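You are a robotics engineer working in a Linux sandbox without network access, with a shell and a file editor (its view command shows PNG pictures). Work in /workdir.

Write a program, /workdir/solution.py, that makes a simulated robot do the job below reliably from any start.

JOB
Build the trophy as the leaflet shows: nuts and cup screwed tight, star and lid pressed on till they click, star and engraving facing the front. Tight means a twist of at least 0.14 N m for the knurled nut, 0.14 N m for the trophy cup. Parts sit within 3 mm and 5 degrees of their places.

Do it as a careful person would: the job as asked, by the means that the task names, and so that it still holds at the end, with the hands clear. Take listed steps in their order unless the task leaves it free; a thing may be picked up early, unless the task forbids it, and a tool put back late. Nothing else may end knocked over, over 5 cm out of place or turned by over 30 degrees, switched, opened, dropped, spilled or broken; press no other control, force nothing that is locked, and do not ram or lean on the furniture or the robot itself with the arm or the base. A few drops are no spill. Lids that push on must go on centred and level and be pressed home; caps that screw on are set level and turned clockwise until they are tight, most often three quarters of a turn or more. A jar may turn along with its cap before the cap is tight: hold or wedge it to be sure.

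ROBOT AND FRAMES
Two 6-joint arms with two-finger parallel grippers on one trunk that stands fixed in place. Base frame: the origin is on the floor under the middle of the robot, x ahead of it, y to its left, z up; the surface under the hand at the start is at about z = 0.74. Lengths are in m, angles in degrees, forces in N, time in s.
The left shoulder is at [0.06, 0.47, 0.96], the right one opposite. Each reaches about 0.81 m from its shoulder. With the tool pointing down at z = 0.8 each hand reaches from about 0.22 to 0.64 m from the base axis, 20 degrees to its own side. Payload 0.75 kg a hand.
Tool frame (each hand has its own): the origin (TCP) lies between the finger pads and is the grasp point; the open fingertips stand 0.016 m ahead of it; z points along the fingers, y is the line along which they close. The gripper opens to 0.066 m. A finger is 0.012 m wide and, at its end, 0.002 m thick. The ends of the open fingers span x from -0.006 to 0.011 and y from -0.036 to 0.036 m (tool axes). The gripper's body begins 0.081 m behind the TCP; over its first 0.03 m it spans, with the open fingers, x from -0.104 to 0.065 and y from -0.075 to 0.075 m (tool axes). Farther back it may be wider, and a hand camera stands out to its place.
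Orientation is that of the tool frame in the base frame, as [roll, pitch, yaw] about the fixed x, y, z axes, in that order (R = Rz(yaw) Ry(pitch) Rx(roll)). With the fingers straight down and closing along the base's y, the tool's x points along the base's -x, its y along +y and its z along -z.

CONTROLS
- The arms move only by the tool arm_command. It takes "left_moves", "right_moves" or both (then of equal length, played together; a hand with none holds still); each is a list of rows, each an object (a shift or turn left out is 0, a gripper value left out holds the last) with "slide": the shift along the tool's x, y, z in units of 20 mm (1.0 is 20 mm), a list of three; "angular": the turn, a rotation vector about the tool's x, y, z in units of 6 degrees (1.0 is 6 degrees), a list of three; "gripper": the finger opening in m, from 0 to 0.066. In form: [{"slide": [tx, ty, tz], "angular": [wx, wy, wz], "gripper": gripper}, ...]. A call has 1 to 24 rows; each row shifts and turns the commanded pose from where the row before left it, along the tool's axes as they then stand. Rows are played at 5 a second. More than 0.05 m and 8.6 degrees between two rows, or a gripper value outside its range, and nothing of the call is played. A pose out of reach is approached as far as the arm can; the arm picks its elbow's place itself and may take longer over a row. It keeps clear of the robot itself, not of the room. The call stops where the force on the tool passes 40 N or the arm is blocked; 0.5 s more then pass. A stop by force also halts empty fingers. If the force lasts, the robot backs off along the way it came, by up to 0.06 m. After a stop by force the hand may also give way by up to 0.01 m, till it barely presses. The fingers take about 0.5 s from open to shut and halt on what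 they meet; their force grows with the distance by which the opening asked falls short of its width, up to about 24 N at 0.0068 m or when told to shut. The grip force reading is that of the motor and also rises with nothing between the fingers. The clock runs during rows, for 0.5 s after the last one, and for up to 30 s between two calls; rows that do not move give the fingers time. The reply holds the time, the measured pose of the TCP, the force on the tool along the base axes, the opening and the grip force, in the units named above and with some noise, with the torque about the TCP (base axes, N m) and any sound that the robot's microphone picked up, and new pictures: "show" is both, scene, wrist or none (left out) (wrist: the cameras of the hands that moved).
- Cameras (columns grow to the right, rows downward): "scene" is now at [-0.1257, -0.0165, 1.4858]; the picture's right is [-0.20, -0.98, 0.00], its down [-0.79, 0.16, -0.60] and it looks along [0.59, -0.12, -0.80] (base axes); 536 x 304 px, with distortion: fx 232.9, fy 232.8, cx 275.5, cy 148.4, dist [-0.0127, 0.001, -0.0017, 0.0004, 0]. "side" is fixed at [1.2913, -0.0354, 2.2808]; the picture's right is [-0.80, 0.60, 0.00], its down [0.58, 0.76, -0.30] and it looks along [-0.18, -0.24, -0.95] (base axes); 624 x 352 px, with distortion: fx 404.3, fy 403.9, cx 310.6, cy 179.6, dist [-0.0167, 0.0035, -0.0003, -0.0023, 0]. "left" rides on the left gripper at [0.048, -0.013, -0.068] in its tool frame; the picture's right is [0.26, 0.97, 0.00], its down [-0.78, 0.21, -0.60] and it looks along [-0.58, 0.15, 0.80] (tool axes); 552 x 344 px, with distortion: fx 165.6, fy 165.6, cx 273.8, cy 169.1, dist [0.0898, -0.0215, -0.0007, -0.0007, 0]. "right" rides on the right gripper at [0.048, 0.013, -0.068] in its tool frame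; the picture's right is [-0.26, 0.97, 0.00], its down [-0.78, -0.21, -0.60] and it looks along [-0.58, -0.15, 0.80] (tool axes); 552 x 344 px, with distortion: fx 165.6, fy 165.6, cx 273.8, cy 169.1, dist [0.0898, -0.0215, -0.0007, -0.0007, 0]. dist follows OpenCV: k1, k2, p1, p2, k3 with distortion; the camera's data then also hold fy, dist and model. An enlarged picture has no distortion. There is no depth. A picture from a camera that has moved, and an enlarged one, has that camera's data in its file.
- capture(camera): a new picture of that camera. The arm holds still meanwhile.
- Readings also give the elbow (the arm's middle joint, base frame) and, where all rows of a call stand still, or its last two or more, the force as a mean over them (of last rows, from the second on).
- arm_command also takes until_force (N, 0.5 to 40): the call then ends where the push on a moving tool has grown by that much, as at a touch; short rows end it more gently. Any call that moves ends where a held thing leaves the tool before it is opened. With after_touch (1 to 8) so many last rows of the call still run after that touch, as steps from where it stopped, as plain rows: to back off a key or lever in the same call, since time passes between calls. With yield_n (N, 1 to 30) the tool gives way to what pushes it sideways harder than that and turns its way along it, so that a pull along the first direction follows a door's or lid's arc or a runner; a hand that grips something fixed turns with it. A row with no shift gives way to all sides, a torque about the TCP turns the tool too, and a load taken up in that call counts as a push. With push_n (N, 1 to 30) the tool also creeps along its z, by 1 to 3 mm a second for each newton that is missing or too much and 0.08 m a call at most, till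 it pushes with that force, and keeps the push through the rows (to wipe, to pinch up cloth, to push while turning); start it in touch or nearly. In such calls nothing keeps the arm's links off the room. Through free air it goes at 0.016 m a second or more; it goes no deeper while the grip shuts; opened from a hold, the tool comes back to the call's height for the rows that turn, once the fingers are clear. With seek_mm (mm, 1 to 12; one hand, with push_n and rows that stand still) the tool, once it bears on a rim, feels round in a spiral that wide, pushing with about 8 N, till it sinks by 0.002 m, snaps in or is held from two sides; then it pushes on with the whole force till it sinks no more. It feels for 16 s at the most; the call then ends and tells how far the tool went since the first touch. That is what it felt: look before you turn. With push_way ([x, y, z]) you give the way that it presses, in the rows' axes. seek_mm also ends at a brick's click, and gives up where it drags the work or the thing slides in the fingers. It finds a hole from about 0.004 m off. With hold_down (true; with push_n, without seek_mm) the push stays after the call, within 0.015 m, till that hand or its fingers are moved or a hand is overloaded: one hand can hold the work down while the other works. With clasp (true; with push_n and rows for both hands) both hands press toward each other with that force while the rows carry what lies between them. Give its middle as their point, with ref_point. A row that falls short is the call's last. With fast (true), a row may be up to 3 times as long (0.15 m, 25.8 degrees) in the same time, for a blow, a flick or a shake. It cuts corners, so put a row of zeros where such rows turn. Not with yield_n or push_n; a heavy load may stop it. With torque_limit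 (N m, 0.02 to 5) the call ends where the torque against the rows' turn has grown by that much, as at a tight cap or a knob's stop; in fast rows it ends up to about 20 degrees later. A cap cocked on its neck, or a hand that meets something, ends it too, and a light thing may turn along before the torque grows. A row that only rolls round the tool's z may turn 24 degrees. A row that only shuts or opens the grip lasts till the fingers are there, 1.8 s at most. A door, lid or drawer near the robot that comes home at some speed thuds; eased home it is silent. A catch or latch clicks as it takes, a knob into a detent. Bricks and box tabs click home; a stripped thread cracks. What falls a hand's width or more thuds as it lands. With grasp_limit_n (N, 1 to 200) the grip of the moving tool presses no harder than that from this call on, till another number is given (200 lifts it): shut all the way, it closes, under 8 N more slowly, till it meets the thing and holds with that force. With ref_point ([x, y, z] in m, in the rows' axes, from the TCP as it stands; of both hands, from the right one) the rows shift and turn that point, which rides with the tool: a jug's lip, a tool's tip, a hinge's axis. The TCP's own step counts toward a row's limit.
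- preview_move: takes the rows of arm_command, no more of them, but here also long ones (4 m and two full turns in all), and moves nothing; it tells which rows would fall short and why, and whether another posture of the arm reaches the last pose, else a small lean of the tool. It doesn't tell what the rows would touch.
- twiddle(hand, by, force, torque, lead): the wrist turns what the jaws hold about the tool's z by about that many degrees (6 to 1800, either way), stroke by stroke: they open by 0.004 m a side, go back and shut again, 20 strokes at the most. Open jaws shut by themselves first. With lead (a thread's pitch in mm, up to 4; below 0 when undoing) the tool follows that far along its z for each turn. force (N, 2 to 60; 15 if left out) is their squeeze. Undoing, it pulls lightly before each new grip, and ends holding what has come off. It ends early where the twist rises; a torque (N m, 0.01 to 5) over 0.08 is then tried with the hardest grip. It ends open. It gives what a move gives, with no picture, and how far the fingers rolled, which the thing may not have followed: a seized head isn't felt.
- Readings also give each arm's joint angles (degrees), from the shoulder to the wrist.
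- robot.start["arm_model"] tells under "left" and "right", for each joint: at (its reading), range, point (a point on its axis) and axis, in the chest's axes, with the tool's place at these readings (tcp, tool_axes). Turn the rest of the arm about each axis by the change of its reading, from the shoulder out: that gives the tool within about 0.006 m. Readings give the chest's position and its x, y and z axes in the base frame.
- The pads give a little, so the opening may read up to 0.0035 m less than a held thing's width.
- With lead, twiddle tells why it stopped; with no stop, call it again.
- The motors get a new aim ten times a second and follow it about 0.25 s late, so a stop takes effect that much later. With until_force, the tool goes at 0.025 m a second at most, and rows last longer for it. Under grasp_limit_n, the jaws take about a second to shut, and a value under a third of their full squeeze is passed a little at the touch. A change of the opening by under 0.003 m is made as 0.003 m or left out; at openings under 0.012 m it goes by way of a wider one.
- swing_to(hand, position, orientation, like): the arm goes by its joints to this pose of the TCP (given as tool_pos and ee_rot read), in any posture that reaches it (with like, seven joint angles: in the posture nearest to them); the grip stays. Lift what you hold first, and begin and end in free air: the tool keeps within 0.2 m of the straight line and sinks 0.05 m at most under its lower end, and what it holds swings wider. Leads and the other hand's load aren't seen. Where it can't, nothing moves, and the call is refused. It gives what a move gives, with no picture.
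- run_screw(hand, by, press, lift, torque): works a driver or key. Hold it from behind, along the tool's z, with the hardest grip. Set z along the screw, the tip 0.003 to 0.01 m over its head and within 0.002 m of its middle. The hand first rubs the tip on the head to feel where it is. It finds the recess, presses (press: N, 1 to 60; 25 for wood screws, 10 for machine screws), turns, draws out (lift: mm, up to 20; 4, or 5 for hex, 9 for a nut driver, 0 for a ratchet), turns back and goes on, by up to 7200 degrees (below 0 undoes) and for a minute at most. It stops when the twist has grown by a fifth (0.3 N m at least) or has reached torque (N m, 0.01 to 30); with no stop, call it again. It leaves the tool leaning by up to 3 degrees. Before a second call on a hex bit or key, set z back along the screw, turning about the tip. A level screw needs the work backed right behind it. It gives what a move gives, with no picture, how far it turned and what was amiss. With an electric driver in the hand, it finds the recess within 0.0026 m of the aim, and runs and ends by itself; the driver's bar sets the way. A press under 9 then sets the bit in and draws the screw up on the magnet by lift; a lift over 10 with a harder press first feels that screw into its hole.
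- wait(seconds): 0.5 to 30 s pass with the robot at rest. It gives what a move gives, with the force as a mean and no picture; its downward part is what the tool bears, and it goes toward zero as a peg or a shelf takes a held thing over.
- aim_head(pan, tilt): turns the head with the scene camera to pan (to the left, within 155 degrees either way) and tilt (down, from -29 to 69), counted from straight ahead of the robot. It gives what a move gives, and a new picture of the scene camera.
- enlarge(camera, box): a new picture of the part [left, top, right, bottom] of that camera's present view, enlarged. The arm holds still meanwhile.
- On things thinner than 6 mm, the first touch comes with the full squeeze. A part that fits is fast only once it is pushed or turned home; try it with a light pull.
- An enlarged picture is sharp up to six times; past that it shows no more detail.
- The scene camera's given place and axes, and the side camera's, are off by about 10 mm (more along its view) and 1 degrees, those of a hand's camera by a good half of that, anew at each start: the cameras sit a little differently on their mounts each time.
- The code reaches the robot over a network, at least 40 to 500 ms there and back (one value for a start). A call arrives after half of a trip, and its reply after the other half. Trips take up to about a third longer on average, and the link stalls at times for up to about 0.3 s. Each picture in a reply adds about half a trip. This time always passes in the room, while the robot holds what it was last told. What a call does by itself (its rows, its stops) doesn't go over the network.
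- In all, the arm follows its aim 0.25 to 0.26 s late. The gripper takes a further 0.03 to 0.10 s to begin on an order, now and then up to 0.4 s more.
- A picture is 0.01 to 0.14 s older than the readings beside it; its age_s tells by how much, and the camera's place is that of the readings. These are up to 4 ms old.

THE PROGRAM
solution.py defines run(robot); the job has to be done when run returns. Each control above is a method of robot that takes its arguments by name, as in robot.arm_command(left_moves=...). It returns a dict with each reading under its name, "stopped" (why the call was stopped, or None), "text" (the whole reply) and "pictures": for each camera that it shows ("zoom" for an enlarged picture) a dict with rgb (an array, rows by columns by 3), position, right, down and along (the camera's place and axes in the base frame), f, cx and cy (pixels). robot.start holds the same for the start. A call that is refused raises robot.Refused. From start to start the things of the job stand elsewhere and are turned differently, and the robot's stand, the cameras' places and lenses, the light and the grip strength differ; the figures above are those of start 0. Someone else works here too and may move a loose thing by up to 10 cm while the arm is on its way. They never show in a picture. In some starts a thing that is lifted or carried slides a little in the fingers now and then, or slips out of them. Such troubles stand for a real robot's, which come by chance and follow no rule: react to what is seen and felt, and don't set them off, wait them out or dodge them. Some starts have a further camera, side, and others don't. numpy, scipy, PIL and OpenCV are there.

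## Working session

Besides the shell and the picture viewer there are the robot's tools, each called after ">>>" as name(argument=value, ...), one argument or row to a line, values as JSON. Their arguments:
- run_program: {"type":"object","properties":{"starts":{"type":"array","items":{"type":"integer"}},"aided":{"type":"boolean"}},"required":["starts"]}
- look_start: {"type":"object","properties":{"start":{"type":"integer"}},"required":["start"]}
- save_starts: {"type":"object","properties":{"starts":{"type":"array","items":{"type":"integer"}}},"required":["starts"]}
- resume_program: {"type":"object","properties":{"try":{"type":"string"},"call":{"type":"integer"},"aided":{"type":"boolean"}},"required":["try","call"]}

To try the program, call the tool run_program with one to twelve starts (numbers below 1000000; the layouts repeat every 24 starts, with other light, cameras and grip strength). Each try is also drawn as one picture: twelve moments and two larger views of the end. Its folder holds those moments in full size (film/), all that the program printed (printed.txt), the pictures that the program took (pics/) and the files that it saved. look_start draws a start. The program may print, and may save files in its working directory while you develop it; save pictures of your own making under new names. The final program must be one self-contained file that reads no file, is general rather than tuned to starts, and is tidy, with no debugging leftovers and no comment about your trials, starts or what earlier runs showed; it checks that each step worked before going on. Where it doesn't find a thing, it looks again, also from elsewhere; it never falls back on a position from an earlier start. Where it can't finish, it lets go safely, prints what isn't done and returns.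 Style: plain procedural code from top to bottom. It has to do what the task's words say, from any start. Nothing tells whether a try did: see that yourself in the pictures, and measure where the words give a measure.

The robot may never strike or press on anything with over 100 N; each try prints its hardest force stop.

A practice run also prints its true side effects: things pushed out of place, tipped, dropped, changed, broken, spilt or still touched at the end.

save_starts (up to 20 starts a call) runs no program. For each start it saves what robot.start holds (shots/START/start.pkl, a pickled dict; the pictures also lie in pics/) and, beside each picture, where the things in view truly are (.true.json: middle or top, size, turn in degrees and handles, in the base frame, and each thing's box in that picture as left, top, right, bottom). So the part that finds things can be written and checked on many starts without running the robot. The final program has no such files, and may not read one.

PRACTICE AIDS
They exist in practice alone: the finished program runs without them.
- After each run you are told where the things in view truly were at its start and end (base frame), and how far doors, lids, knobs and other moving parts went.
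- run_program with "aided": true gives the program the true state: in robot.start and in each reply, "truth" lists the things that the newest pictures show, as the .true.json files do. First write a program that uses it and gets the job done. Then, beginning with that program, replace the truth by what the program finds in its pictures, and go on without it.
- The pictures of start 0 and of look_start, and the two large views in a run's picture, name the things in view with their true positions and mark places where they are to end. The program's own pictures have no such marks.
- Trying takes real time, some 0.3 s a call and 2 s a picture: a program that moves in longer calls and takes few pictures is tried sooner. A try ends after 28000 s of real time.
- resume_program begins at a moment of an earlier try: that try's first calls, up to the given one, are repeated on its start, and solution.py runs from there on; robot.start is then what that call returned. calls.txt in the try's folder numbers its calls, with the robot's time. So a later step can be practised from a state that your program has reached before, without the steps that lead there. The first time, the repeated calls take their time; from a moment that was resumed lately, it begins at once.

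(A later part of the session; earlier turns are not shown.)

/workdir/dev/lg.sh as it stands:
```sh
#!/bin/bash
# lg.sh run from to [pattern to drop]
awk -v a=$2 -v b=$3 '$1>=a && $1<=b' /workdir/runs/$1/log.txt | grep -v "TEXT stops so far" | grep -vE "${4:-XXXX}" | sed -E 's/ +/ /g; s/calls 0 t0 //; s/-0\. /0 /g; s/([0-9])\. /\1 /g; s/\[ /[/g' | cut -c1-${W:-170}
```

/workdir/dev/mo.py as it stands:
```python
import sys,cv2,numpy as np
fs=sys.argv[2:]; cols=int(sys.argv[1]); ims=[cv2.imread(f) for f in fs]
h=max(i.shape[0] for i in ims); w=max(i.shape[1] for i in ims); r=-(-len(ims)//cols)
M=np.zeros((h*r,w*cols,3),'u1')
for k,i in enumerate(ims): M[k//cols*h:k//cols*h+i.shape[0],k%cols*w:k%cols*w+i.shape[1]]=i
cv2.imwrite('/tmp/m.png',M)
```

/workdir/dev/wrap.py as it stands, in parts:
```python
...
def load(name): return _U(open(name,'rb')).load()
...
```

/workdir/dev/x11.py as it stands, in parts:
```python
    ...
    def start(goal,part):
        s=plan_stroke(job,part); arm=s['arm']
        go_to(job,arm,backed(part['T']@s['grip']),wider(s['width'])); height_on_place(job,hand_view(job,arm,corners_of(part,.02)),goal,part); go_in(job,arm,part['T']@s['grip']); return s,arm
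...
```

```bash
cd /workdir && cat dev/wrap.py | head -150; cat dev/looks.py; grep -nE "^ *(70[5-9]|71[0-4])" runs/039_start27/calls.txt | cut -c1-250
```

```text
# ---- dev wrapper (not part of the final program)
import pickle, time, os, sys, traceback
np.set_printoptions(precision=2, suppress=True, linewidth=200)
DEV={'n':0,'t0':time.time(),'clock':0,'k':0,'job':None,'log':[],'truth':None,'draw':True}
def d6(A,B):
    d=difference(A,B); return np.r_[d[:3]*1000,d[3:]/DEG].round(1)
LOG=open('log.txt','a')
def say(*a): print('%4d %5.0f %5.0f'%(DEV['n'],DEV['clock'],time.time()-DEV['t0']),*a,flush=True,file=LOG)
class Spy:
    def __init__(s,robot): s.robot=robot; s.start=robot.start; s.Refused=robot.Refused
    def __getattr__(s,name):
        f=getattr(s.robot,name)
        def call(**kw):
            r=f(**kw); DEV['n']+=1; DEV['clock']=r.get('clock',DEV['clock'])
            if r.get('truth'): DEV['truth']=r['truth']
            DEV['log'].append((DEV['n'],name,kw,{k:v for k,v in r.items() if k not in('pictures','truth')}))
            extra=[l for l in r['text'].split('\n') if l.strip() and not l.startswith(('left_','right_','clock','chest','head pan','left joints allow','right joints allow','stops so far'))]
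            if extra and name not in('enlarge','capture','aim_head'): say('TEXT',' | '.join(extra)[:400])
            if r.get('stopped'): say('STOPPED',r['stopped'])
            for k in r:
                if 'sound' in k or 'heard' in k: say('SOUND',k,r[k])
            return r
        return call
def strip(job): return {k:v for k,v in job.items() if k!='robot'}
class _P(pickle.Pickler):
    def persistent_id(s,o):
        for k,v in SOLIDS.items():
            if o is v: return k
class _U(pickle.Unpickler):
    def persistent_load(s,k): return SOLIDS[k]
def dump(obj,name):
    with open(name,'wb') as f: _P(f).dump(obj)
def load(name): return _U(open(name,'rb')).load()
def save(job,tag,extra=None):
    dump((strip(job),extra,DEV['n']),'state_%04d_%s.pkl'%(DEV['n'],tag.replace(' ','_')))
def resume(robot,path):
    job,extra,DEV['n']=load(path); job['robot']=Spy(robot); return job,extra
def overlay(views,items,tag):
    ims=[]
    for v in views:
        im=v['rgb'].copy()
        for rows_of,col in items:
            rows,T=rows_of(v)
            for u in (project(v,apply(T,rows[:,:3])) if len(rows) else []): cv2.circle(im,tuple(int(x) for x in u.clip(-999,9999)*16),9,col,-1,cv2.LINE_AA,4)
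        cv2.putText(im,'%d %s'%(DEV['n'],tag),(4,14),0,.45,(255,255,255),3,cv2.LINE_AA); cv2.putText(im,'%d %s'%(DEV['n'],tag),(4,14),0,.45,(0,0,0),1,cv2.LINE_AA); ims.append(im)
    for im in ims:
        DEV['k']+=1; cv2.imwrite('o_%04d_%03d.jpg'%(DEV['n'],DEV['k']),im[:,:,::-1],[1,88])
def light(views): return [{k:(cv2.imencode('.png',x)[1] if k=='rgb' else x) for k,x in v.items() if k not in('colour','red','lines','screens')} for v in views]
_register=register
def register(views,bodies,steady,cov,pivot,tries):
    t=time.time(); f=_register(views,bodies,steady,cov,pivot,tries)
    say('   reg sh%.2f n%d su%.0f'%(f['share'],f['count'],f['surprise']),'corr',d6(f['correction']@pose(pivot),pose(pivot)),'sd',(np.sqrt(np.diag(f['covariance']))[:3]*1000).round(2),'tries',tries,'t%.1f'%(time.time()-t))
    DEV['reg']=(bodies,steady)
    if not DEV.get('infit') or f['share']<.45: overlay([corrected(v,f['correction']) for v in views],[(lambda v:(landmarks(v,bodies,steady),np.eye(4)),(0,255,255))],'reg %.2f'%f['share'])
    return f
_fit_solid=fit_solid
def fit_solid(views,solid,T,cov,others=(),tries=0,guess=None):
    t=time.time(); f=_fit_solid(views,solid,T,cov,others,tries,guess)
    if sys._getframe(1).f_code.co_name!='best_guess':
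        name=[k for k,v in SOLIDS.items() if v is solid][0]; who=sys._getframe(1).f_code.co_name; M=pose(solid['middle'])
        say('   fit',who,name,'sh%.2f n%d su%.0f'%(f['share'],f['count'],f['surprise']),'moved',d6(f['T']@M,T@M),'at',(f['T'][:3,3]*1000).round(1),'tilt %.1f'%(tilt_of(f['T'])/DEG),'t%.1f'%(time.time()-t))
        items=[(lambda v:(visible_edges(v,solid,f['T'],others),f['T']),(0,255,0))]
        if 'reg' in DEV: items.insert(0,(lambda v:(landmarks(v,DEV['reg'][0]+[(solid,f['T'])]*(who=='measure_held'),DEV['reg'][1]),np.eye(4)),(0,255,255)))
        if not tries or f['share']<.5: overlay(views,items,'%s %s %.2f'%(who,name,f['share']))
    return f
_look=look
def look(job,arm,framings,steady=None):
    DEV['infit']=steady is None; views=_look(job,arm,framings,steady); DEV['infit']=False
    dump((strip(job),arm['hand'],light(views),DEV['truth']),'look_%04d.pkl'%DEV['n']); return views
def traced(name,show=lambda a,r:''):
    f=globals()[name]
    def g(*a,**k):
        n=DEV['n']; t=time.time(); r=f(*a,**k); say(' ',name,'calls',DEV['n']-n,'t%.0f'%(time.time()-t),show(a,r)); return r
    globals()[name]=g
def describe(arm,tool):
    z=tool[:3,2]; q=joints_for(arm,tool)/DEG
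    return 'az%d ln%d%s'%(np.degrees(np.arctan2(z[1],z[0])),np.degrees(np.arccos(-z[2])),' UP' if tool[2,0]>0.05 else '')+' q'+str(q.round().astype(int).tolist()).replace(' ','')
traced('settle',lambda a,r:'%s left %s'%(r,d6(tool_now(a[1])@pose(a[3]),a[2]@pose(a[3]))))
traced('glide',lambda a,r:'left %s'%d6(tool_now(a[1]),a[2]))
traced('travel',lambda a,r:'%s %s left %s drift %s'%(a[1]['hand'],r,d6(tool_now(a[1]),tool_at(a[1],a[2])),(a[1]['drift']*1000).round(1)))
traced('bear_down',lambda a,r:'F%d at %s w %s'%(a[3],(-miss_at(a[1],a[2],a[1]['held']['spot'])*np.r_[1e3,1e3,1e3,1/DEG,1/DEG,1/DEG]).round(1),a[1]['wrench']))
traced('enter',lambda a,r:'%s at %s'%(r,(-miss_at(a[1],a[2],a[1]['held']['spot'])*np.r_[1e3,1e3,1e3,1/DEG,1/DEG,1/DEG]).round(1)))
traced('steer',lambda a,r:'at %s w %s'%((-miss_at(a[1],a[2],a[3])*np.r_[1e3,1e3,1e3,1/DEG,1/DEG,1/DEG]).round(1),a[1]['wrench']))
_twist=twist
def twist(job,arm,axis,angle,*a,**o):
    t0=tool_now(arm); r=_twist(job,arm,axis,angle,*a,**o); P=pose(apply(inverse(t0),np.r_[axis[:2],t0[2,3]]))
    say('  twist',r,'%.0f'%(angle/DEG),'moved',d6(tool_now(arm)@P,t0@P),'width %.1f'%(arm['width']*1000),'w',arm['wrench']); return r
traced('lower',lambda a,r:'at %s'%((-miss_at(a[1],a[2],a[1]['held']['spot'])*np.r_[1e3,1e3,1e3,1/DEG,1/DEG,1/DEG]).round(1)))
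traced('set_grip',lambda a,r:'%.1f -> %.1f'%(a[2]*1000,r*1000))
traced('measure_mount',lambda a,r:'%s %s'%(r,d6(a[1]['mount'],a[1]['given_mount'])))
traced('survey',lambda a,r:' '.join(p['name'] for p in a[0]['parts'] if p['state']=='lost'))
traced('plan_move',lambda a,m:'NONE' if m is None else '== %s %s %.1f h%d %s -> %s %s'%(m['part']['name'],m['arm']['hand'],m['cost'],apply(m['grip'],PAD)[2]*1000,describe(m['arm'],m['part']['T']@m['grip']),describe(m['arm'],m['rest']@m['turn']@m['grip']),'' if m['goal'] else 'RELAY %s t%d rough%d'%((m['rest'][:2,3]*1000).round(),tilt_of(m['rest'])/DEG,m['rough'])))
def yaw_of(T): return np.degrees(np.arctan2(T[1,0],T[0,0]))
def true_of(name):
    return [(t['centre'],t['yaw'],t['tilt']) for t in (DEV['truth'] or []) if name.split()[-1] in t['name'] and name.split()[0] in t['name']]
traced('base_from_head',lambda a,r:'NONE' if r is None else 'base %s yaw %.1f (known %s %.1f) TRUE %s'%((r[:2,3]*1000).round(1),yaw_of(r),(a[0]['base']['T'][:2,3]*1000).round(1),yaw_of(a[0]['base']['T']),true_of('base')))
traced('quick_stroke',lambda a,r:'%s %s'%(r,d6(tool_now(a[1]['arm']),a[2]@a[1]['grip'])))
traced('firm_stroke',lambda a,r:'%s %s'%(r,d6(tool_now(a[1]['arm']),a[2]@a[1]['grip'])))
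traced('height_on_place',lambda a,r:'%s %s at %s TRUE %s'%(a[3]['name'],r if r is None else round(r*1000,2),d6(a[3]['T'],goal_pose(a[2])),true_of(a[3]['name'])))
traced('plan_stroke',lambda a,s:'NONE' if s is None else '== stroke %s %s %.0f cost %.1f'%(s['arm']['hand'],describe(s['arm'],a[1]['T']@s['grip']),s['angle']/DEG,s['cost']))
for _n in ('approach','take_hold','pick','press','set_down','screw','carry_out','build','prepare','has_room'): traced(_n,lambda a,r:'-> %s'%r)
for _n in ('search','put_back','finish','set_aside','drag_base','get_unstuck','haul'): traced(_n)
traced('plan_aside',lambda a,m:'NONE' if m is None else '== ASIDE %s %s %.1f %s -> %s %s'%(m['part']['name'],m['arm']['hand'],m['cost'],describe(m['arm'],m['part']['T']@m['grip']),describe(m['arm'],m['rest']@m['turn']@m['grip']),(m['rest'][:2,3]*1000).round()))
traced('plan_clearing',lambda a,r:'%s %s'%(a[1]['name'],r and ([p['name'] for p in r[0]],r[1]*1000)))
traced('judge',lambda a,r:'%s felt %s done %s'%(a[1]['name'],a[2],a[1]['done']))
traced('thread_on',lambda a,r:'-> %s'%(r is not None))
def guarded(body):
    def run(robot):
        try: body(robot)
        except Exception: traceback.print_exc(file=sys.stdout); traceback.print_exc(file=LOG)
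        finally: pickle.dump(DEV['log'],open('calls.pkl','wb')); say('end')
    return run
traced('heading_on_place',lambda a,r:'%s TRUE %s %s'%(r if r is None else round(r/DEG,1),true_of('star'),true_of('base')))
traced('with_room',lambda a,r:'NONE' if r is None else 'lean %s'%d6(r,a[2])[3:])
from dv import *
import pickle
class _U(pickle.Unpickler):
    def persistent_load(s,k): return SOLIDS[k]
def load(name): return _U(open(name,'rb')).load()
def load_look(f):
    job,hand,views,truth=load(f); arm=[a for a in job['arms'] if a['hand']==hand][0]; out=[]
    for v in views:
        rgb=cv2.imdecode(v['rgb'],1); R=v['T'][:3,:3]
        w=make_view({'rgb':rgb,'f':v['f'],'cx':v['centre'][0],'cy':v['centre'][1],'right':R[:,0],'down':R[:,1],'along':R[:,2],'position':v['T'][:3,3]})
        w['screens']=fingers_at(v['T']@inverse(arm['mount']),arm['width']); w['sure']=v['sure']; out.append(w)
    return job,arm,out,truth
705:705 1537.4 s arm_command
706:706 1538.7 s arm_command
707:707 1540.1 s arm_command
708:708 1541.5 s arm_command
709:709 1543.0 s arm_command
710:710 1544.4 s arm_command
711:711 1547.7 s arm_command
712:712 1548.8 s swing_to
713:713 1550.0 s arm_command
714:714 1551.5 s arm_command
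```

```bash
cd /workdir && cat > /tmp/a.py <<'E'
import pickle,numpy as np
np.set_printoptions(precision=2,suppress=True,linewidth=200)
L=pickle.load(open('/workdir/runs/039_start27/calls.pkl','rb'))
for n,name,kw,r in L:
    if 709<=n<=713:
        print(n,name,{k:v for k,v in kw.items() if 'moves' not in k}, r.get('right_joint angles'), r.get('right_tool_pos'), r.get('right_ee_rot'), r.get('right_grip_width'), r.get('heard'))
        for row in kw.get('right_moves',[]): print('    ',np.array(row.get('slide',[0]*3))*20,np.array(row.get('angular',[0]*3))*6,row.get('gripper'))
E
./py /tmp/a.py; ./py dev/mo.py 2 runs/039_start27/o_0704_107.jpg runs/039_start27/o_0582_051.jpg runs/039_start27/o_0582_052.jpg runs/039_start27/o_0716_108.jpg
```

```text
709 arm_command {} [41.4, 47.8, 0.0, 45.7, 47.9, 39.9, 122.9] [0.5289, 0.0706, 1.0037] [-179.4, -61.5, 73.5] 0.0528 None
     [-11.81  -2.31   6.35] [-0.11 -1.17  0.28] None
     [0. 0. 0.] [0. 0. 0.] None
710 arm_command {} [41.4, 47.8, 0.0, 45.7, 47.9, 39.9, 122.9] [0.5288, 0.0708, 1.0037] [-179.5, -61.5, 73.6] 0.0528 None
     [-3.35 -0.02  1.56] [ 0.05 -0.22 -0.02] None
     [0. 0. 0.] [0. 0. 0.] None
711 arm_command {} [49.9, 41.0, 0.0, 57.2, 8.2, 21.9, 128.8] [0.5104, 0.081, 1.0051] [130.8, -40.2, 114.2] 0.011 None
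     [ 27.47  -1.66 -18.49] [-3.56  2.12  1.17] None
     [-1.69 -0.8   0.66] [-5.28 -0.41  3.29] None
     [-1.69 -0.91  0.61] [-5.25 -0.42  3.26] None
     [-1.78 -0.25  0.55] [-2.69 -0.54  1.66] None
     [ 0.14 -0.74 -0.03] [-2.54  0.11  1.58] None
     [-0.6  -0.03  0.39] [-0.1  -0.09 -8.11] None
     [-0.59 -0.12  0.39] [-0.09 -0.1  -8.11] None
     [-0.56 -0.2   0.39] [-0.08 -0.11 -8.11] None
     [-0.52 -0.27  0.39] [-0.06 -0.12 -8.11] None
     [-0.48 -0.34  0.39] [-0.04 -0.13 -8.11] None
     [-0.42 -0.4   0.39] [-0.03 -0.13 -8.11] None
     [-0.36 -0.45  0.39] [-0.01 -0.14 -8.11] None
     [-0.29 -0.5   0.39] [ 0.01 -0.14 -8.11] None
     [-0.22 -0.53  0.39] [ 0.03 -0.13 -8.11] None
     [-0.14 -0.55  0.39] [ 0.05 -0.13 -8.11] None
     [-0.06 -0.56  0.38] [ 0.06 -0.12 -8.11] None
     [ 0.02 -0.56  0.38] [ 0.08 -0.11 -8.11] None
     [ 0.1  -0.55  0.38] [ 0.09 -0.1  -8.11] None
     [ 0.17 -0.52  0.38] [ 0.1  -0.09 -8.11] None
     [ 0.24 -0.49  0.38] [ 0.11 -0.07 -8.11] None
     [ 0.31 -0.45  0.38] [ 0.12 -0.06 -8.11] None
     [ 0.36 -0.4   0.38] [ 0.13 -0.04 -8.11] None
     [ 0.41 -0.34  0.38] [ 0.13 -0.02 -8.11] None
     [ 0.45 -0.27  0.38] [ 0.13 -0.   -8.11] None
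712 swing_to {'hand': 'right', 'position': [0.509506141620021, 0.08007623854138633, 1.0330004195789482], 'orientation': [127.98924670955127, -41.24060348903949, 115.93375148219128], 'like': [49.87666674011912, 39.17633768420564, 0.0, 56.79783861198772, 7.886082948306272, 21.82219106668594, 129.189702725086]} [49.9, 41.0, 0.0, 57.2, 8.0, 22.0, 129.3] [0.5103, 0.081, 1.0053] [130.9, -40.4, 114.0] 0.011 None
713 arm_command {} [49.9, 41.0, 0.0, 57.1, 8.3, 22.1, 129.2] [0.5099, 0.0811, 1.0055] [131.2, -40.7, 113.8] 0.0107 None
     [-0.11 -0.21  0.09] [-0.01 -0.01  0.25] None
```

View /tmp/m.png

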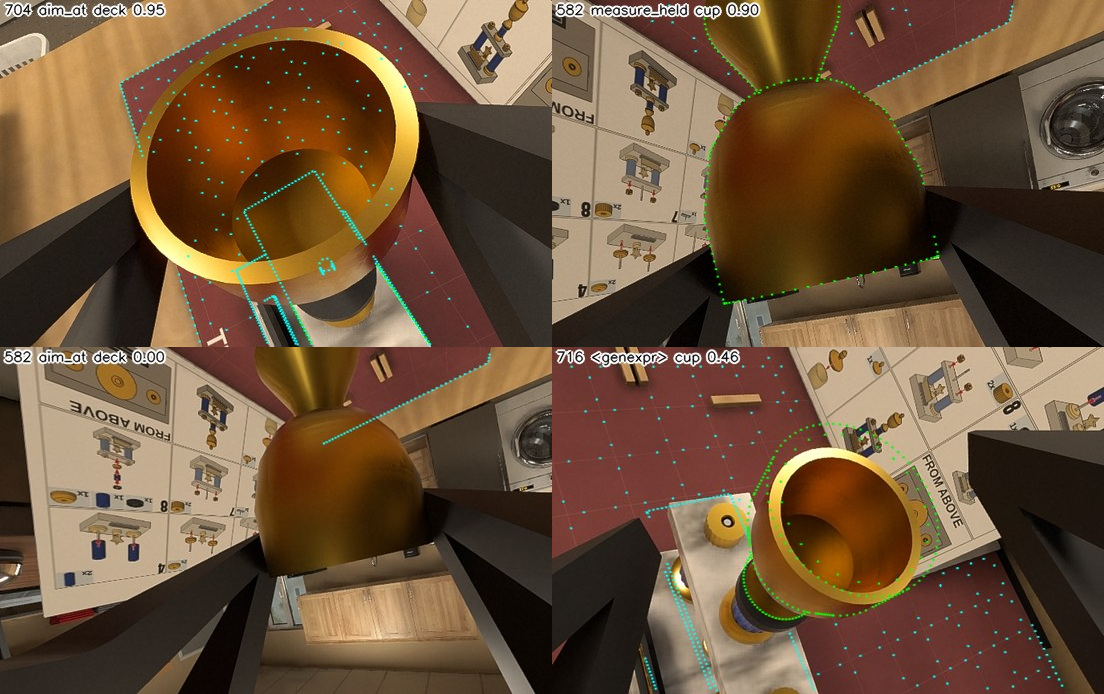

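```bash
cd /workdir && W=170 dev/lg.sh 039_start27 511 550 "base_from_head" | head -50; echo; W=170 dev/lg.sh 039_start26 536 553 "base_from_head" | head -30; ./py - <<'E'
import pickle
s=pickle.load(open('/workdir/shots/0/start.pkl','rb'))
print(s['arm_model']['right']['range'])
E
```

```text
 512 1209 2669 travel calls 2 t8 right True left [0.4 -0.7 -0.6 -0.1 0 0.1] drift [-0.7 0.4 0 ]
 513 1209 2670 reg sh0.96 n27 su1 corr [-0.2 0 -0.5 0 0 0 ] sd [0.24 0.35 0.5 ] tries 100 t0.0
 513 1209 2670 fit locate collar sh0.23 n137 su5 moved [-5.9 1.1 0 -1.2 -4.1 -1.2] at [-303 -257.9 6.9] tilt 89.6 t0.0
 514 1209 2671 reg sh0.94 n65 su2 corr [-0.5 -0.4 0.6 0 0 0 ] sd [0.16 0.25 0.36] tries 100 t0.0
 514 1209 2671 approach calls 4 t10 -> False
 514 1209 2671 pick calls 4 t10 -> False
 516 1219 2677 travel calls 2 t6 right True left [1.1 0.9 -0.9 0.2 0.5 0.2] drift [-0.8 0.3 -0.1]
 523 1219 2685 survey calls 9 t14 
 523 1219 2685 carry_out calls 13 t24 -> False
 523 1219 2689 plan_move calls 0 t4 == collar right 3.0 h7 az159 ln42 UP q[28,50,80,35,82,25] -> az37 ln51 q[52,49,49,-20,33,26] 
 524 1233 2696 travel calls 1 t6 right True left [1.2 -1 -0.8 0 -0.3 0.1] drift [-0.9 0.3 0 ]
 525 1233 2697 reg sh0.48 n11 su1 corr [-0.7 0 -0.1 0 0 0 ] sd [0.22 0.68 0.59] tries 100 t0.0
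 525 1233 2697 reg sh0.95 n11 su2 corr [-1.3 0 2.8 0.1 0 -0.2] sd [0.7 2.46 1.57] tries 362 t0.0
 525 1233 2697 fit locate collar sh0.17 n136 su5 moved [6.5 0 -0.1 -0.9 -3.2 -1.1] at [-299.1 -255.8 6.9] tilt 91.1 t0.0
 526 1233 2698 reg sh0.94 n29 su3 corr [-0.8 0.3 0.4 0 0 0.1] sd [0.2 0.22 0.33] tries 100 t0.0
 526 1233 2698 approach calls 3 t9 -> False
 526 1233 2698 pick calls 3 t9 -> False
 527 1239 2702 travel calls 1 t4 right True left [1.2 -1.2 0.1 0 0.2 0.2] drift [-1 0.5 -0.1]
 534 1239 2710 survey calls 8 t12 
 534 1239 2710 carry_out calls 11 t21 -> False
 534 1239 2715 plan_move calls 0 t4 == collar right 3.1 h7 az158 ln10 q[40,33,101,16,51,-130] -> az32 ln83 UP q[56,51,71,-131,34,-41] 
 536 1257 2725 travel calls 2 t10 right True left [0.6 0.5 -0.2 0.1 -0.2 -0.1] drift [-1.1 0.5 -0.1]
 537 1257 2726 reg sh0.87 n16 su2 corr [-0.7 0 0 0 0.1 -0.1] sd [0.21 0.6 0.56] tries 100 t0.0
 537 1257 2726 fit locate collar sh0.17 n136 su6 moved [4.4 -5.6 -0.4 0.7 1.7 -0.3] at [-293.7 -264.2 6.1] tilt 83.8 t0.0
 538 1257 2728 reg sh0.79 n51 su1 corr [0.4 0 0.2 -0.1 -0.1 0.1] sd [0.27 0.43 0.55] tries 100 t0.0
 538 1257 2728 approach calls 4 t13 -> False
 538 1257 2728 pick calls 4 t13 -> False
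 540 1266 2735 travel calls 2 t7 right True left [0.8 -0.7 -0.6 0 0.4 0.2] drift [-1.2 0.6 -0.1]
 547 1266 2743 survey calls 9 t15 
 547 1266 2743 carry_out calls 13 t29 -> False
 547 1266 2748 plan_move calls 0 t4 == collar right 3.3 h7 az-32 ln51 q[66,44,103,-57,63,139] -> az62 ln51 q[45,50,49,28,33,-35] 
 548 1281 2756 travel calls 1 t9 right True left [1.3 0.4 1.1 0.4 0.1 0.2] drift [-1.3 0.7 -0.1]
 549 1281 2758 reg sh0.88 n49 su1 corr [0.3 0.2 0.5 0 -0.1 0 ] sd [0.31 0.23 0.23] tries 100 t0.0
 549 1281 2758 fit locate collar sh0.94 n135 su1 moved [0.4 0.1 -0.1 -0.1 -0.6 0.4] at [-292.3 -260.6 -12.2] tilt 0.4 t0.0
 549 1281 2758 fit locate collar sh0.93 n135 su0 moved [-0.2 0.2 0 0 0 0 ] at [-292.6 -260.5 -12 ] tilt 0.0 t0.0
 549 1281 2758 has_room -> True
 549 1281 2758 approach calls 2 t10 -> True
 550 1284 2761 glide calls 1 t3 left [-0.4 -1.6 0.7 -0.3 0.1 -0.1]

 536 1166 2667 glide calls 1 t2 left [0.3 0.7 -1.1 0.1 -0.1 0.1]
 537 1166 2668 reg sh0.91 n182 su1 corr [0.1 0 0.4 0 0 0 ] sd [0.05 0.1 0.1 ] tries 100 t0.1
 537 1166 2668 fit <genexpr> collar sh0.97 n131 su1 moved [-0.3 -0.3 -0.4 0.3 -0.4 0 ] at [-129.2 0.3 171.2] tilt 0.5 t0.0
 537 1166 2668 height_on_place collar -0.05 at [-0.3 -0.3 0 0 0 0 ] TRUE []
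 537 1166 2668 judge calls 1 t1 collar felt True done True
 537 1166 2668 carry_out calls 21 t52 -> True
 537 1166 2668 build calls 21 t57 -> True
 537 1166 2668 ==== STEP cup
 537 1166 2683 plan_move calls 0 t14 == cup right 7.1 h54 az0 ln12 UP q[24,66,32,-7,73,-171] -> az30 ln88 UP q[51,34,93,-149,42,-24] 
 539 1189 2698 travel calls 2 t15 right True left [0.7 0 -0.2 0 0 -0.3] drift [-0.5 -0.7 0.3]
 540 1189 2699 reg sh0.95 n94 su8 corr [1.8 1.1 1.1 -0.1 0.1 -0.1] sd [0.11 0.12 0.09] tries 100 t0.0
 540 1189 2699 fit locate cup sh0.93 n233 su2 moved [-0.2 -2.9 -0.5 -3.7 0.5 -3 ] at [-60 -234.3 16.3] tilt 77.8 t0.1
 540 1189 2699 fit locate cup sh0.92 n235 su0 moved [-0.1 -0.1 0 0 0 0 ] at [-60.2 -234.4 15.7] tilt 78.0 t0.0
 540 1189 2699 has_room -> True
 540 1189 2699 approach calls 3 t16 -> False
 540 1189 2699 pick calls 3 t16 -> False
 542 1198 2707 travel calls 2 t8 right True left [-0.4 0.1 -0.4 -0.1 -0.2 0.3] drift [-0.5 -0.7 0.3]
 549 1198 2714 survey calls 9 t15 
 549 1198 2714 carry_out calls 12 t31 -> False
 549 1198 2728 plan_move calls 0 t14 == cup right 8.4 h54 az82 ln24 UP q[15,67,33,23,74,171] -> az30 ln88 UP q[51,35,94,-150,43,-24] 
 551 1223 2746 travel calls 2 t17 right True left [0.7 -0.7 -0.8 0.1 -0.1 0.1] drift [-0.5 -0.7 0.3]
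 552 1223 2747 reg sh0.90 n191 su1 corr [0.1 0.2 -0.3 0 -0.1 0 ] sd [0.1 0.1 0.11] tries 100 t0.0
 552 1223 2747 fit locate cup sh0.91 n225 su0 moved [0 0.2 0.4 2.4 0.5 0.5] at [-60.2 -234.1 16 ] tilt 77.9 t0.1
 552 1223 2747 fit locate cup sh0.91 n223 su0 moved [-0.1 0 0 0 0 0 ] at [-60.3 -234.1 15.9] tilt 78.0 t0.0
 552 1223 2747 has_room -> True
 552 1223 2747 approach calls 3 t18 -> True
 553 1226 2752 glide calls 1 t5 left [0.8 0.5 2.1 -0.1 -0.6 0.2]
[[-175.0, 175.0], [-104.0, 70.0], [0.0, 0.0], [2.0, 178.0], [-175.0, 175.0], [-105.0, 126.0], [-175.0, 175.0]]
```

```bash
cd /workdir && cat src/e_find.py; ls runs/039_start27/ | grep -E "o_05(1[0-9]|2[0-9]|3[0-9]|4[0-9])" | tr '\n' ' '
```

```text
# ---------------------------------------------------------------- finding the parts

COLOURS = {'base': 'grey', 'deck': 'grey', 'collar': 'grey', 'tall column': 'blue', 'short column': 'blue'}
# The ways in which a part can rest, as tilt and roll in degrees; the rare ones only come about by a fall.
USUAL_RESTS = {'star': [(100, 0), (0, 0)], 'cup': [(0, 0), (78, 0)], 'tall column': [(0, 0), (90, 0)],
               'short column': [(0, 0), (90, 0)]}
RARE_RESTS = {'star': [(80, 90)], 'cup': [(180, 0)], 'lid': [(128, 0)], 'nut': [(90, 0)], 'foot': [(180, 0)],
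              'riser': [(180, 0), (90, 0)], 'collar': [(90, 0)], 'plate': [(90, 0)]}
MAT = joined(block(MAT_HALF[0] * np.array([-1000, 1000]), MAT_HALF[1] * np.array([-1000, 1000]), (-40, 0), 50))


def colour_classes(view):
    """Sorts the pixels by their hue beside the mat's: ground (mat or wood), gold, blue, grey and glare."""
    pixels = np.dstack(np.meshgrid(np.arange(view['size'][0]), np.arange(view['size'][1])))
    spots = on_plane(view, pixels, 0)[..., :2]
    on_mat = np.all(np.abs(spots) < MAT_HALF - 3 * MM, axis=2)
    colour = cv2.GaussianBlur(view['colour'], (0, 0), 0.7)
    reference = np.median(colour[view['red']], axis=0) if view['red'].sum() > 500 else np.array([3.2, 0.55, 0.06])
    light, redness, yellowness = np.moveaxis(colour - reference, 2, 0)
    wood = ~on_mat & (np.abs(redness + yellowness) < 0.17) & (yellowness > 0) & (yellowness < 0.45)
    red = (redness > -0.27) & (np.abs(yellowness) < 0.2)
    pale = (redness <= -0.27) & (np.abs(yellowness) < 0.25) & ~wood
    table = np.all((spots > [-0.55, -0.62]) & (spots < [0.3, 0.62]), axis=2) & view['rgb'].any(2)
    return {'ground': wood | red, 'gold': table & (yellowness >= 0.2) & ~(wood | pale), 'grey': table & pale,
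            'blue': table & (yellowness < -0.25), 'glare': pale & (light > 0.45)}


def rests(name, spot):
    """Orientations in which the part may lie near the spot: (rotation, leans on the mat's rim, is rare)."""
    flat = []
    for rare, table in enumerate((USUAL_RESTS.get(name, [(0, 0)]), RARE_RESTS.get(name, []))):
        for tilt, roll in table:
            alike = tilt in (0, 180) and name in ROUND
            half = tilt == 0 or name in REVERSIBLE
            yaws = [0] if alike else np.arange(0, 180 if half else 360, 12)
            flat += [(spin(2, yaw * DEG) @ spin(1, tilt * DEG) @ spin(2, roll * DEG), False, rare) for yaw in yaws]
    over = np.abs(spot[:2]) - MAT_HALF
    if abs(over.max()) > SOLIDS[name]['radius'] + 20 * MM or name in ('base', 'deck', 'plate'):
        return flat
    hinge = np.cross(UP, np.eye(3)[over.argmax()] * np.sign(spot[over.argmax()]))
    return flat + [(turn(hinge * lean * DEG) @ R, True, rare) for R, _, rare in flat for lean in (14, 28, 40)
                   if not rare and (lean < 30 or R[2, 2] > 0.9)]


def on_sight_line(view, pixel, solid, R, level):
    """The pose that puts the solid's middle at the pixel and its lowest point at the level."""
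    offsets = (solid['corners'] - solid['middle']) @ R.T
    return pose(on_plane(view, pixel, level - offsets[:, 2].min()) - R @ solid['middle'], R)


def rested(view, pixel, name, R, leaning):
    """Where on the pixel's line of sight the part can rest in this orientation, or None."""
    solid = SOLIDS[name]
    T = on_sight_line(view, pixel, solid, R, DECK_REST if name == 'deck' else 0)
    if not leaning and np.all(np.abs(apply(T, solid['middle'])[:2]) < MAT_HALF + 3 * MM):
        return T
    T = on_sight_line(view, pixel, solid, R, TABLE_Z)
    gap = depth_outside(MAT, apply(T, solid['skin'])).min()
    return T if gap > -4 * MM and (gap < 3 * MM or not leaning) else None


def evidence_for(view, evidence, solid, T):
    """The area, in square millimetres, over which the evidence speaks for the solid, and its share of the outline."""
    pixels = project(view, apply(T, solid['corners']))
    part, slices = window(view, pixels.min(0) - 1, pixels.max(0) + 2)
    if part['size'].min() < 3:
        return 0.0, 0.0
    values = evidence[slices][silhouette(part, [(solid, T)]) > 0]
    pixel_size = (apply(T, solid['middle']) - view['T'][:3, 3]) @ view['T'][:3, 2] / view['f'] / MM
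    return values.sum() * pixel_size ** 2, values.sum() / max(np.count_nonzero(values), 0.3 * len(values), 1)


def best_guess(view, evidence, box, name, others):
    """The pose of the named part that explains a patch of colour best: its outline's fill first, then its edges."""
    solid, middle = SOLIDS[name], (box[0] + box[1]) / 2
    spot = on_plane(view, middle, 0.01)
    reach = 1.2 * solid['radius'] * view['f'] / max((spot - view['T'][:3, 3]) @ view['T'][:3, 2], 0.05)
    slices = window(view, box[0] - 1.5 * reach, box[1] + 1.5 * reach)[1]
    stamp_view = dict(view, centre=view['centre'] - middle + int(reach), size=np.array([2 * int(reach) + 1] * 2))
    near = np.pad(evidence[slices], int(reach))
    guesses = []
    for R, leaning, rare in rests(name, spot):
        stamp = silhouette(stamp_view, [(solid, on_sight_line(view, middle, solid, R, 0))])
        scores = cv2.matchTemplate(near, stamp.astype(np.float32), cv2.TM_CCORR)
        _, score, _, at = cv2.minMaxLoc(scores)
        T = rested(view, np.add(at, [slices[1].start, slices[0].start]), name, R, leaning)
        if T is not None and score > 0.12 * stamp.sum():
            guesses.append((score * (0.9 if rare else 1), T, leaning, rare))
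    guesses.sort(key=lambda guess: -guess[0])
    upright = [guess for guess in guesses[5:] if tilt_of(guess[1]) < 0.1]
    best = {'score': 0.0}
    for _, T, leaning, rare in guesses[:5] + upright[:1]:
        sway = (7 if leaning else 4 if tilt_of(T) > 0.1 else 0.7) * DEG
        fit = fit_solid([view], solid, T, spread([3 * MM, 3 * MM, 0.7 * MM], [sway, sway, 8 * DEG]), others)
        area, fill = evidence_for(view, evidence, solid, fit['T'])
        chance = (0.7 if tilt_of(T) > 1 and name != 'star' else 1) * (0.9 if rare or leaning else 1)
        score = max(area, 0) ** 0.5 * max(fill, 0) * fit['share'] ** 2 * chance
        if fill > 0.4 and fit['share'] > 0.4 and score > best['score']:
            best = {'score': score, 'name': name, 'T': fit['T'], 'share': fit['share'], 'fill': fill}
    return best


def find_parts(view, names, known):
    """Looks for the named parts among the patches of colour that the known bodies don't explain."""
    classes, names, bodies, found = colour_classes(view), list(names), list(known), []
    explained = cv2.dilate(silhouette(view, known + view['screens']), np.ones((3, 3))) > 0
    for group in (['base', 'deck'], ['tall column', 'short column'], ['collar'],
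                  ['plate', 'cup', 'lid', 'foot', 'star', 'riser', 'nut']):
        own, guesses = classes[COLOURS.get(group[0], 'gold')], {}
        while set(group) & set(names):
            evidence = np.select([explained, own, classes['ground'], classes['glare']], [0, 1, -1, 0.6], -0.3)
            patches = cv2.morphologyEx((own & ~explained).astype(np.uint8), cv2.MORPH_OPEN, np.ones((2, 2)))
            patches = cv2.morphologyEx(patches, cv2.MORPH_CLOSE, np.ones((5, 5)))
            options = []
            for left, top, width, height, area in cv2.connectedComponentsWithStats(patches)[2][1:]:
                box = np.array([[left, top], [left + width, top + height]])
                size = area ** 0.5 * np.linalg.norm(on_plane(view, box.mean(0), 0) - view['T'][:3, 3]) / view['f']
                for name in sorted(set(group) & set(names)):
                    if 0.25 * SOLIDS[name]['radius'] < size < 0.25:
                        key = (name, left, top, area)
                        if key not in guesses:
                            guesses[key] = best_guess(view, evidence.astype(np.float32), box, name, bodies)
                        options.append(guesses[key])
            options = [guess for guess in options if guess['score'] > 0]
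            if not options:
                break
            best = max(options, key=lambda guess: guess['score'])
            found.append(best)
            names.remove(best['name'])
            bodies.append((SOLIDS[best['name']], best['T']))
            explained |= cv2.dilate(silhouette(view, bodies[-1:]), np.ones((5, 5))) > 0
            middle = apply(best['T'], SOLIDS[best['name']]['middle'])
            guesses = {key: guess for key, guess in guesses.items() if 'T' not in guess
                       or np.linalg.norm(apply(guess['T'], SOLIDS[guess['name']]['middle']) - middle) > 0.1}
    return found


def find_mat(view):
    """The mat's rough pose in the base frame, from the largest red patch on the table; None if there is none."""
    pixels = np.argwhere(view['red'])[:, ::-1]
    spots = on_plane(view, pixels, TABLE_HEIGHT - TABLE_Z)
    mask = np.zeros(view['red'].shape, np.uint8)
    mask[tuple(pixels[(spots[:, 0] > 0.15) & (spots[:, 0] < 1.1) & (np.abs(spots[:, 1]) < 0.8)].T[::-1])] = 1
    count, labels, stats, _ = cv2.connectedComponentsWithStats(cv2.morphologyEx(mask, cv2.MORPH_OPEN, np.ones((3, 3))))
    if count < 2:
        return None
    spots = on_plane(view, np.argwhere(labels == 1 + stats[1:, 4].argmax())[:, ::-1], TABLE_HEIGHT - TABLE_Z)
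    yaw = (cv2.minAreaRect(spots[:, :2].astype(np.float32))[2] + 45) % 90 - 45
    low, high = np.percentile(spots @ spin(2, yaw * DEG), [0.3, 99.7], axis=0)
    if abs(high[1] - low[1] - 2 * MAT_HALF[1]) > 0.08:
        return None
    return pose(spin(2, yaw * DEG) @ [low[0] + MAT_HALF[0], (low[1] + high[1]) / 2, low[2]], spin(2, yaw * DEG))


def find_leaflet(view):
    """A block round the leaflet, which stands on the mat's far half and leans back; None if it isn't seen."""
    pixels = np.argwhere(colour_classes(view)['grey'])[:, ::-1]
    spots = on_plane(view, pixels, 0)
    mask = np.zeros(view['size'][::-1], np.uint8)
    mask[tuple(pixels[(spots[:, 0] > 0) & (np.abs(spots[:, 1]) < MAT_HALF[1] + 0.03)].T[::-1])] = 1
    count, labels, stats, _ = cv2.connectedComponentsWithStats(cv2.morphologyEx(mask, cv2.MORPH_OPEN, np.ones((7, 7))))
    if count < 2:
        return None
    spots = on_plane(view, np.argwhere(labels == 1 + stats[1:, 4].argmax())[:, ::-1], 0) / MM
    front = np.percentile(spots[:, 0], 1)
    sides = np.percentile(spots[spots[:, 0] < front + 30, 1], [0, 100])
    if sides[1] - sides[0] < 200:
        return None
    upright = prism([(front - 3, 0), (front + 180, 0), (front + 180, 280), (front + 70, 280)], -sides[1], -sides[0], 5)
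    return joined(placed(upright, pose(R=spin(0, np.pi / 2))))


o_0513_043.jpg o_0525_044.jpg o_0537_045.jpg o_0549_046.jpg 
```

```bash
cd /workdir && grep -nE "^ *(51[3-9]|52[0-6]) " runs/039_start27/calls.txt | head -20; ls runs/039_start27/pics | grep -E "^(5[0-9][0-9])_" | grep png | tr '\n' ' '
```

```text
513:513 1209.6 s enlarge
514:514 1210.3 s enlarge
515:515 1216.3 s arm_command
516:516 1218.6 s arm_command
517:517 1219.0 s enlarge
518:518 1219.8 s enlarge
519:519 1220.3 s enlarge
520:520 1221.0 s enlarge
521:521 1221.6 s enlarge
522:522 1222.2 s enlarge
523:523 1222.9 s enlarge
524:524 1232.9 s arm_command
525:525 1233.3 s enlarge
526:526 1234.1 s enlarge
502_zoom.png 503_zoom.png 511_zoom.png 512_zoom.png 516_zoom.png 521_zoom.png 523_zoom.png 524_zoom.png 535_zoom.png 539_zoom.png 545_zoom.png 548_zoom.png 549_zoom.png 560_zoom.png 563_zoom.png 564_zoom.png 568_zoom.png 569_zoom.png 570_zoom.png 571_zoom.png 572_zoom.png 573_zoom.png 574_zoom.png 576_zoom.png 577_zoom.png 579_zoom.png 580_zoom.png 581_zoom.png 582_zoom.png 583_zoom.png 584_zoom.png 585_zoom.png 588_zoom.png 589_zoom.png 592_zoom.png 593_zoom.png 594_zoom.png 595_zoom.png 596_zoom.png 597_zoom.png 598_zoom.png 
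```

```bash
cd /workdir && ./py dev/mo.py 3 runs/039_start27/o_0513_043.jpg runs/039_start27/o_0525_044.jpg runs/039_start27/o_0537_045.jpg runs/039_start27/o_0549_046.jpg runs/039_start27/pics/564_zoom.png runs/039_start27/pics/568_zoom.png runs/039_start27/pics/569_zoom.png runs/039_start27/pics/577_zoom.png runs/039_start27/pics/589_zoom.png
```

```text
(no output)
```

View /tmp/m.png

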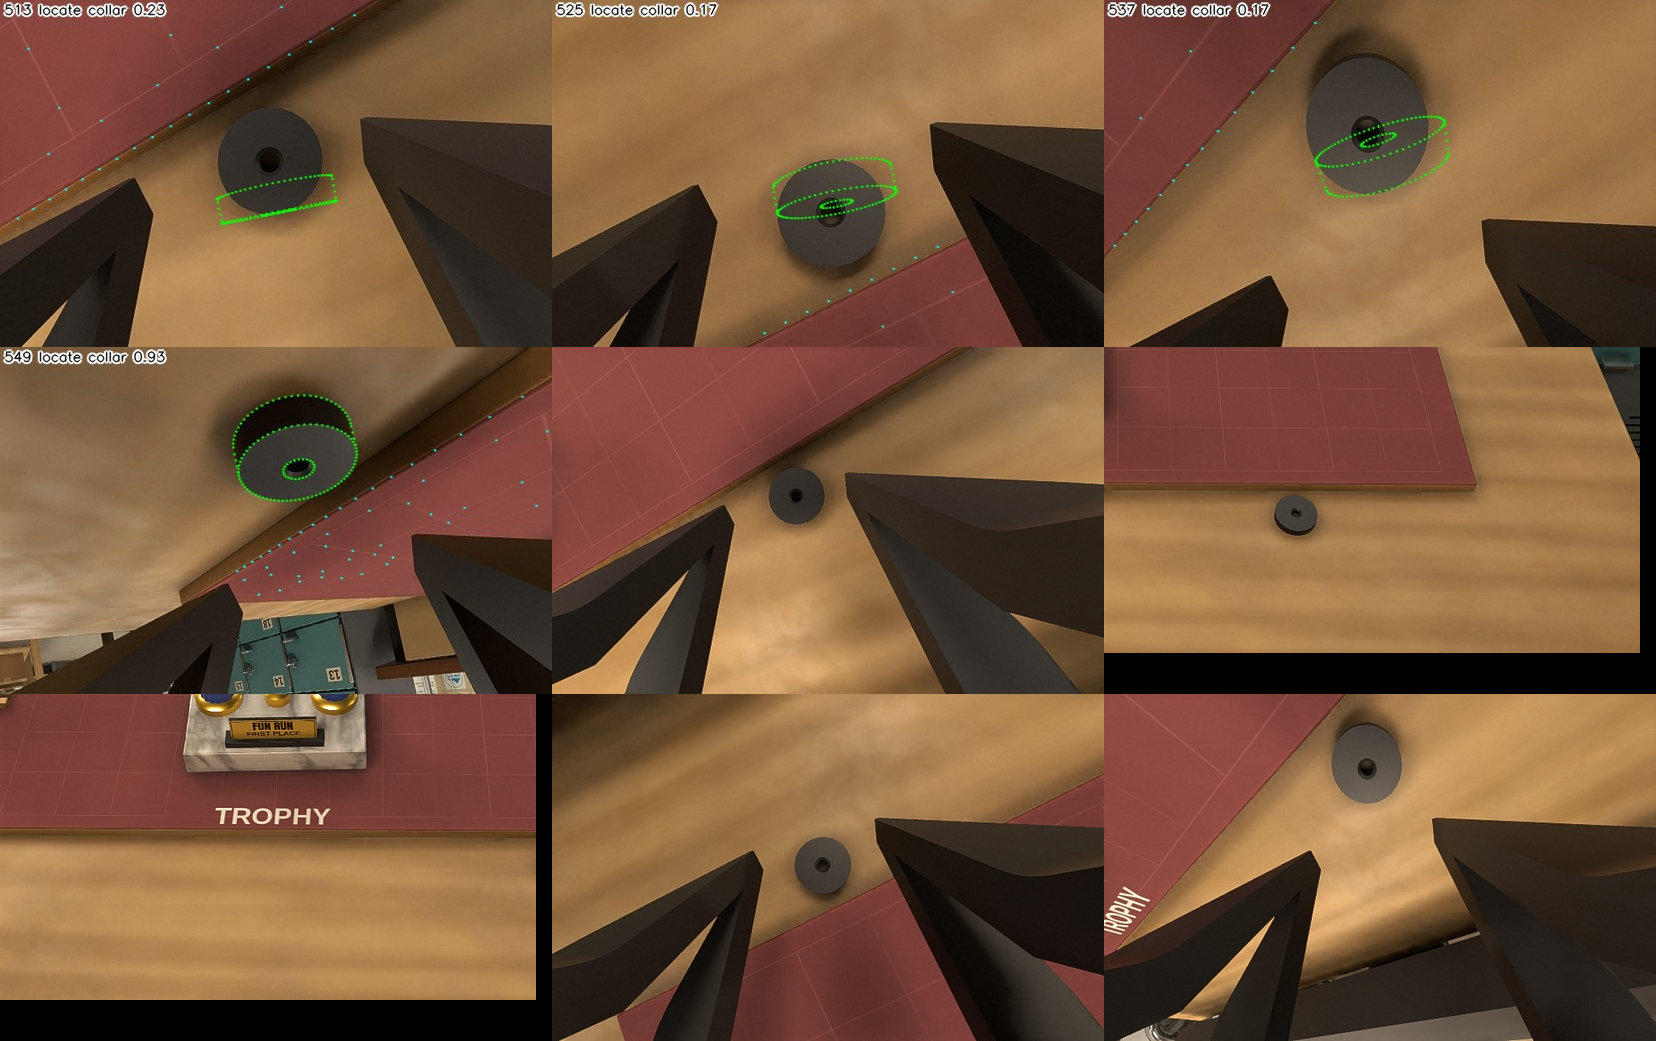

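```bash
cd /workdir && cat dev/dv.py | head -40; cat runs/039_start27/pics/568_zoom.json; ls runs/039_start27/state_*; ls dev
```

```text
import sys, json, glob, pickle, time, os
sys.path.insert(0,'/workdir/dev')
for _f in sorted(glob.glob('/workdir/src/*.py')): exec(compile(open(_f).read(),_f,'exec'))
np.set_printoptions(precision=2, suppress=True, linewidth=170)
def loadpic(f):
    d=json.load(open(f.replace('.png','.json')))
    d={k:(np.array(v) if isinstance(v,list) else v) for k,v in d.items()}
    d['rgb']=cv2.imread(f)[:,:,::-1].copy(); return d
def draw(view,items,scale=2,text=None):
    im=cv2.resize(view['rgb'],None,fx=scale,fy=scale,interpolation=cv2.INTER_CUBIC)
    for rows,T,col in items:
        if len(rows)==0: continue
        for u in project(view,apply(T,rows[:,:3])):
            cv2.circle(im,tuple(int(x) for x in ((u+.5)*scale-.5)*16),16 if scale>1.2 else 10,col,-1,cv2.LINE_AA,4)
    if text: cv2.putText(im,text,(4,16),0,.5,(0,255,0),1,cv2.LINE_AA)
    return im
def sheet(ims,cols=2,out='/tmp/m.png'):
    h=max(i.shape[0] for i in ims); w=max(i.shape[1] for i in ims); r=-(-len(ims)//cols)
    M=np.zeros((h*r,w*cols,3),'u1')
    for k,i in enumerate(ims): M[k//cols*h:k//cols*h+i.shape[0],k%cols*w:k%cols*w+i.shape[1]]=i
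    cv2.imwrite(out,M[:,:,::-1])
def d6(A,B):
    d=difference(A,B); return np.r_[d[:3]*1000,d[3:]/DEG]
NAMES={'wide column foot':'foot','tall column':'tall column','upper deck':'deck','small riser':'riser','short column':'short column','flat collar':'collar','engraved plate':'plate','knurled nut':'nut','star ornament':'star','trophy cup':'cup','trophy lid':'lid','trophy base':'base'}
def tool_of(r,h): return pose(r[h+'_tool_pos'],Rotation.from_euler('xyz',r[h+'_ee_rot'],degrees=True).as_matrix())
{"position": [-0.1182, -0.0001, 1.4936], "right": [-0.001, -1.0, 0.0], "down": [-0.7433, 0.0007, -0.6689], "along": [0.6689, -0.0007, -0.7433], "f": 992.4, "cx": 24.1, "cy": 5.3, "age_s": 0.046}runs/039_start27/state_0059_before_star.pkl
runs/039_start27/state_0140_before_foot.pkl
runs/039_start27/state_0187_before_tall_column.pkl
runs/039_start27/state_0238_before_plate.pkl
runs/039_start27/state_0258_before_deck.pkl
runs/039_start27/state_0282_before_nut.pkl
runs/039_start27/state_0464_before_riser.pkl
runs/039_start27/state_0486_before_short_column.pkl
runs/039_start27/state_0510_before_collar.pkl
runs/039_start27/state_0571_before_cup.pkl
dv.py
e1.py
e2.py
e3.py
e4.py
e5.py
e6.py
e7.py
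ed.py
explib.py
full.py
lg.sh
looks.py
m1.py
m10.py
m11.py
m12.py
m13.py
m14.py
m2.py
m3.py
m4.py
m4s.py
m5.py
m6.py
m7.py
m8.py
m9.py
mo.py
mont.py
ns.py
ov.py
r1.py
rect.py
s1.py
s2.py
shape.py
sum.sh
t_aims.py
t_aims2.py
t_aims3.py
t_aims4.py
t_bias.py
t_cup.py
t_diag.py
t_diag2.py
t_diag3.py
t_diag4.py
t_find.py
t_h.py
t_plan.py
t_plan2.py
t_rd.py
t_s1.py
t_sim.py
t_smoke.py
t_star.py
t_where.py
t_why.py
t_x.py
tq.py
truth.py
wrap.py
ws.py
x1.py
x10.py
x11.py
x2.py
x3.py
x4.py
x5.py
x6.py
x7.py
x8.py
x9.py
x_back.py
x_star.py
xlib.py
```

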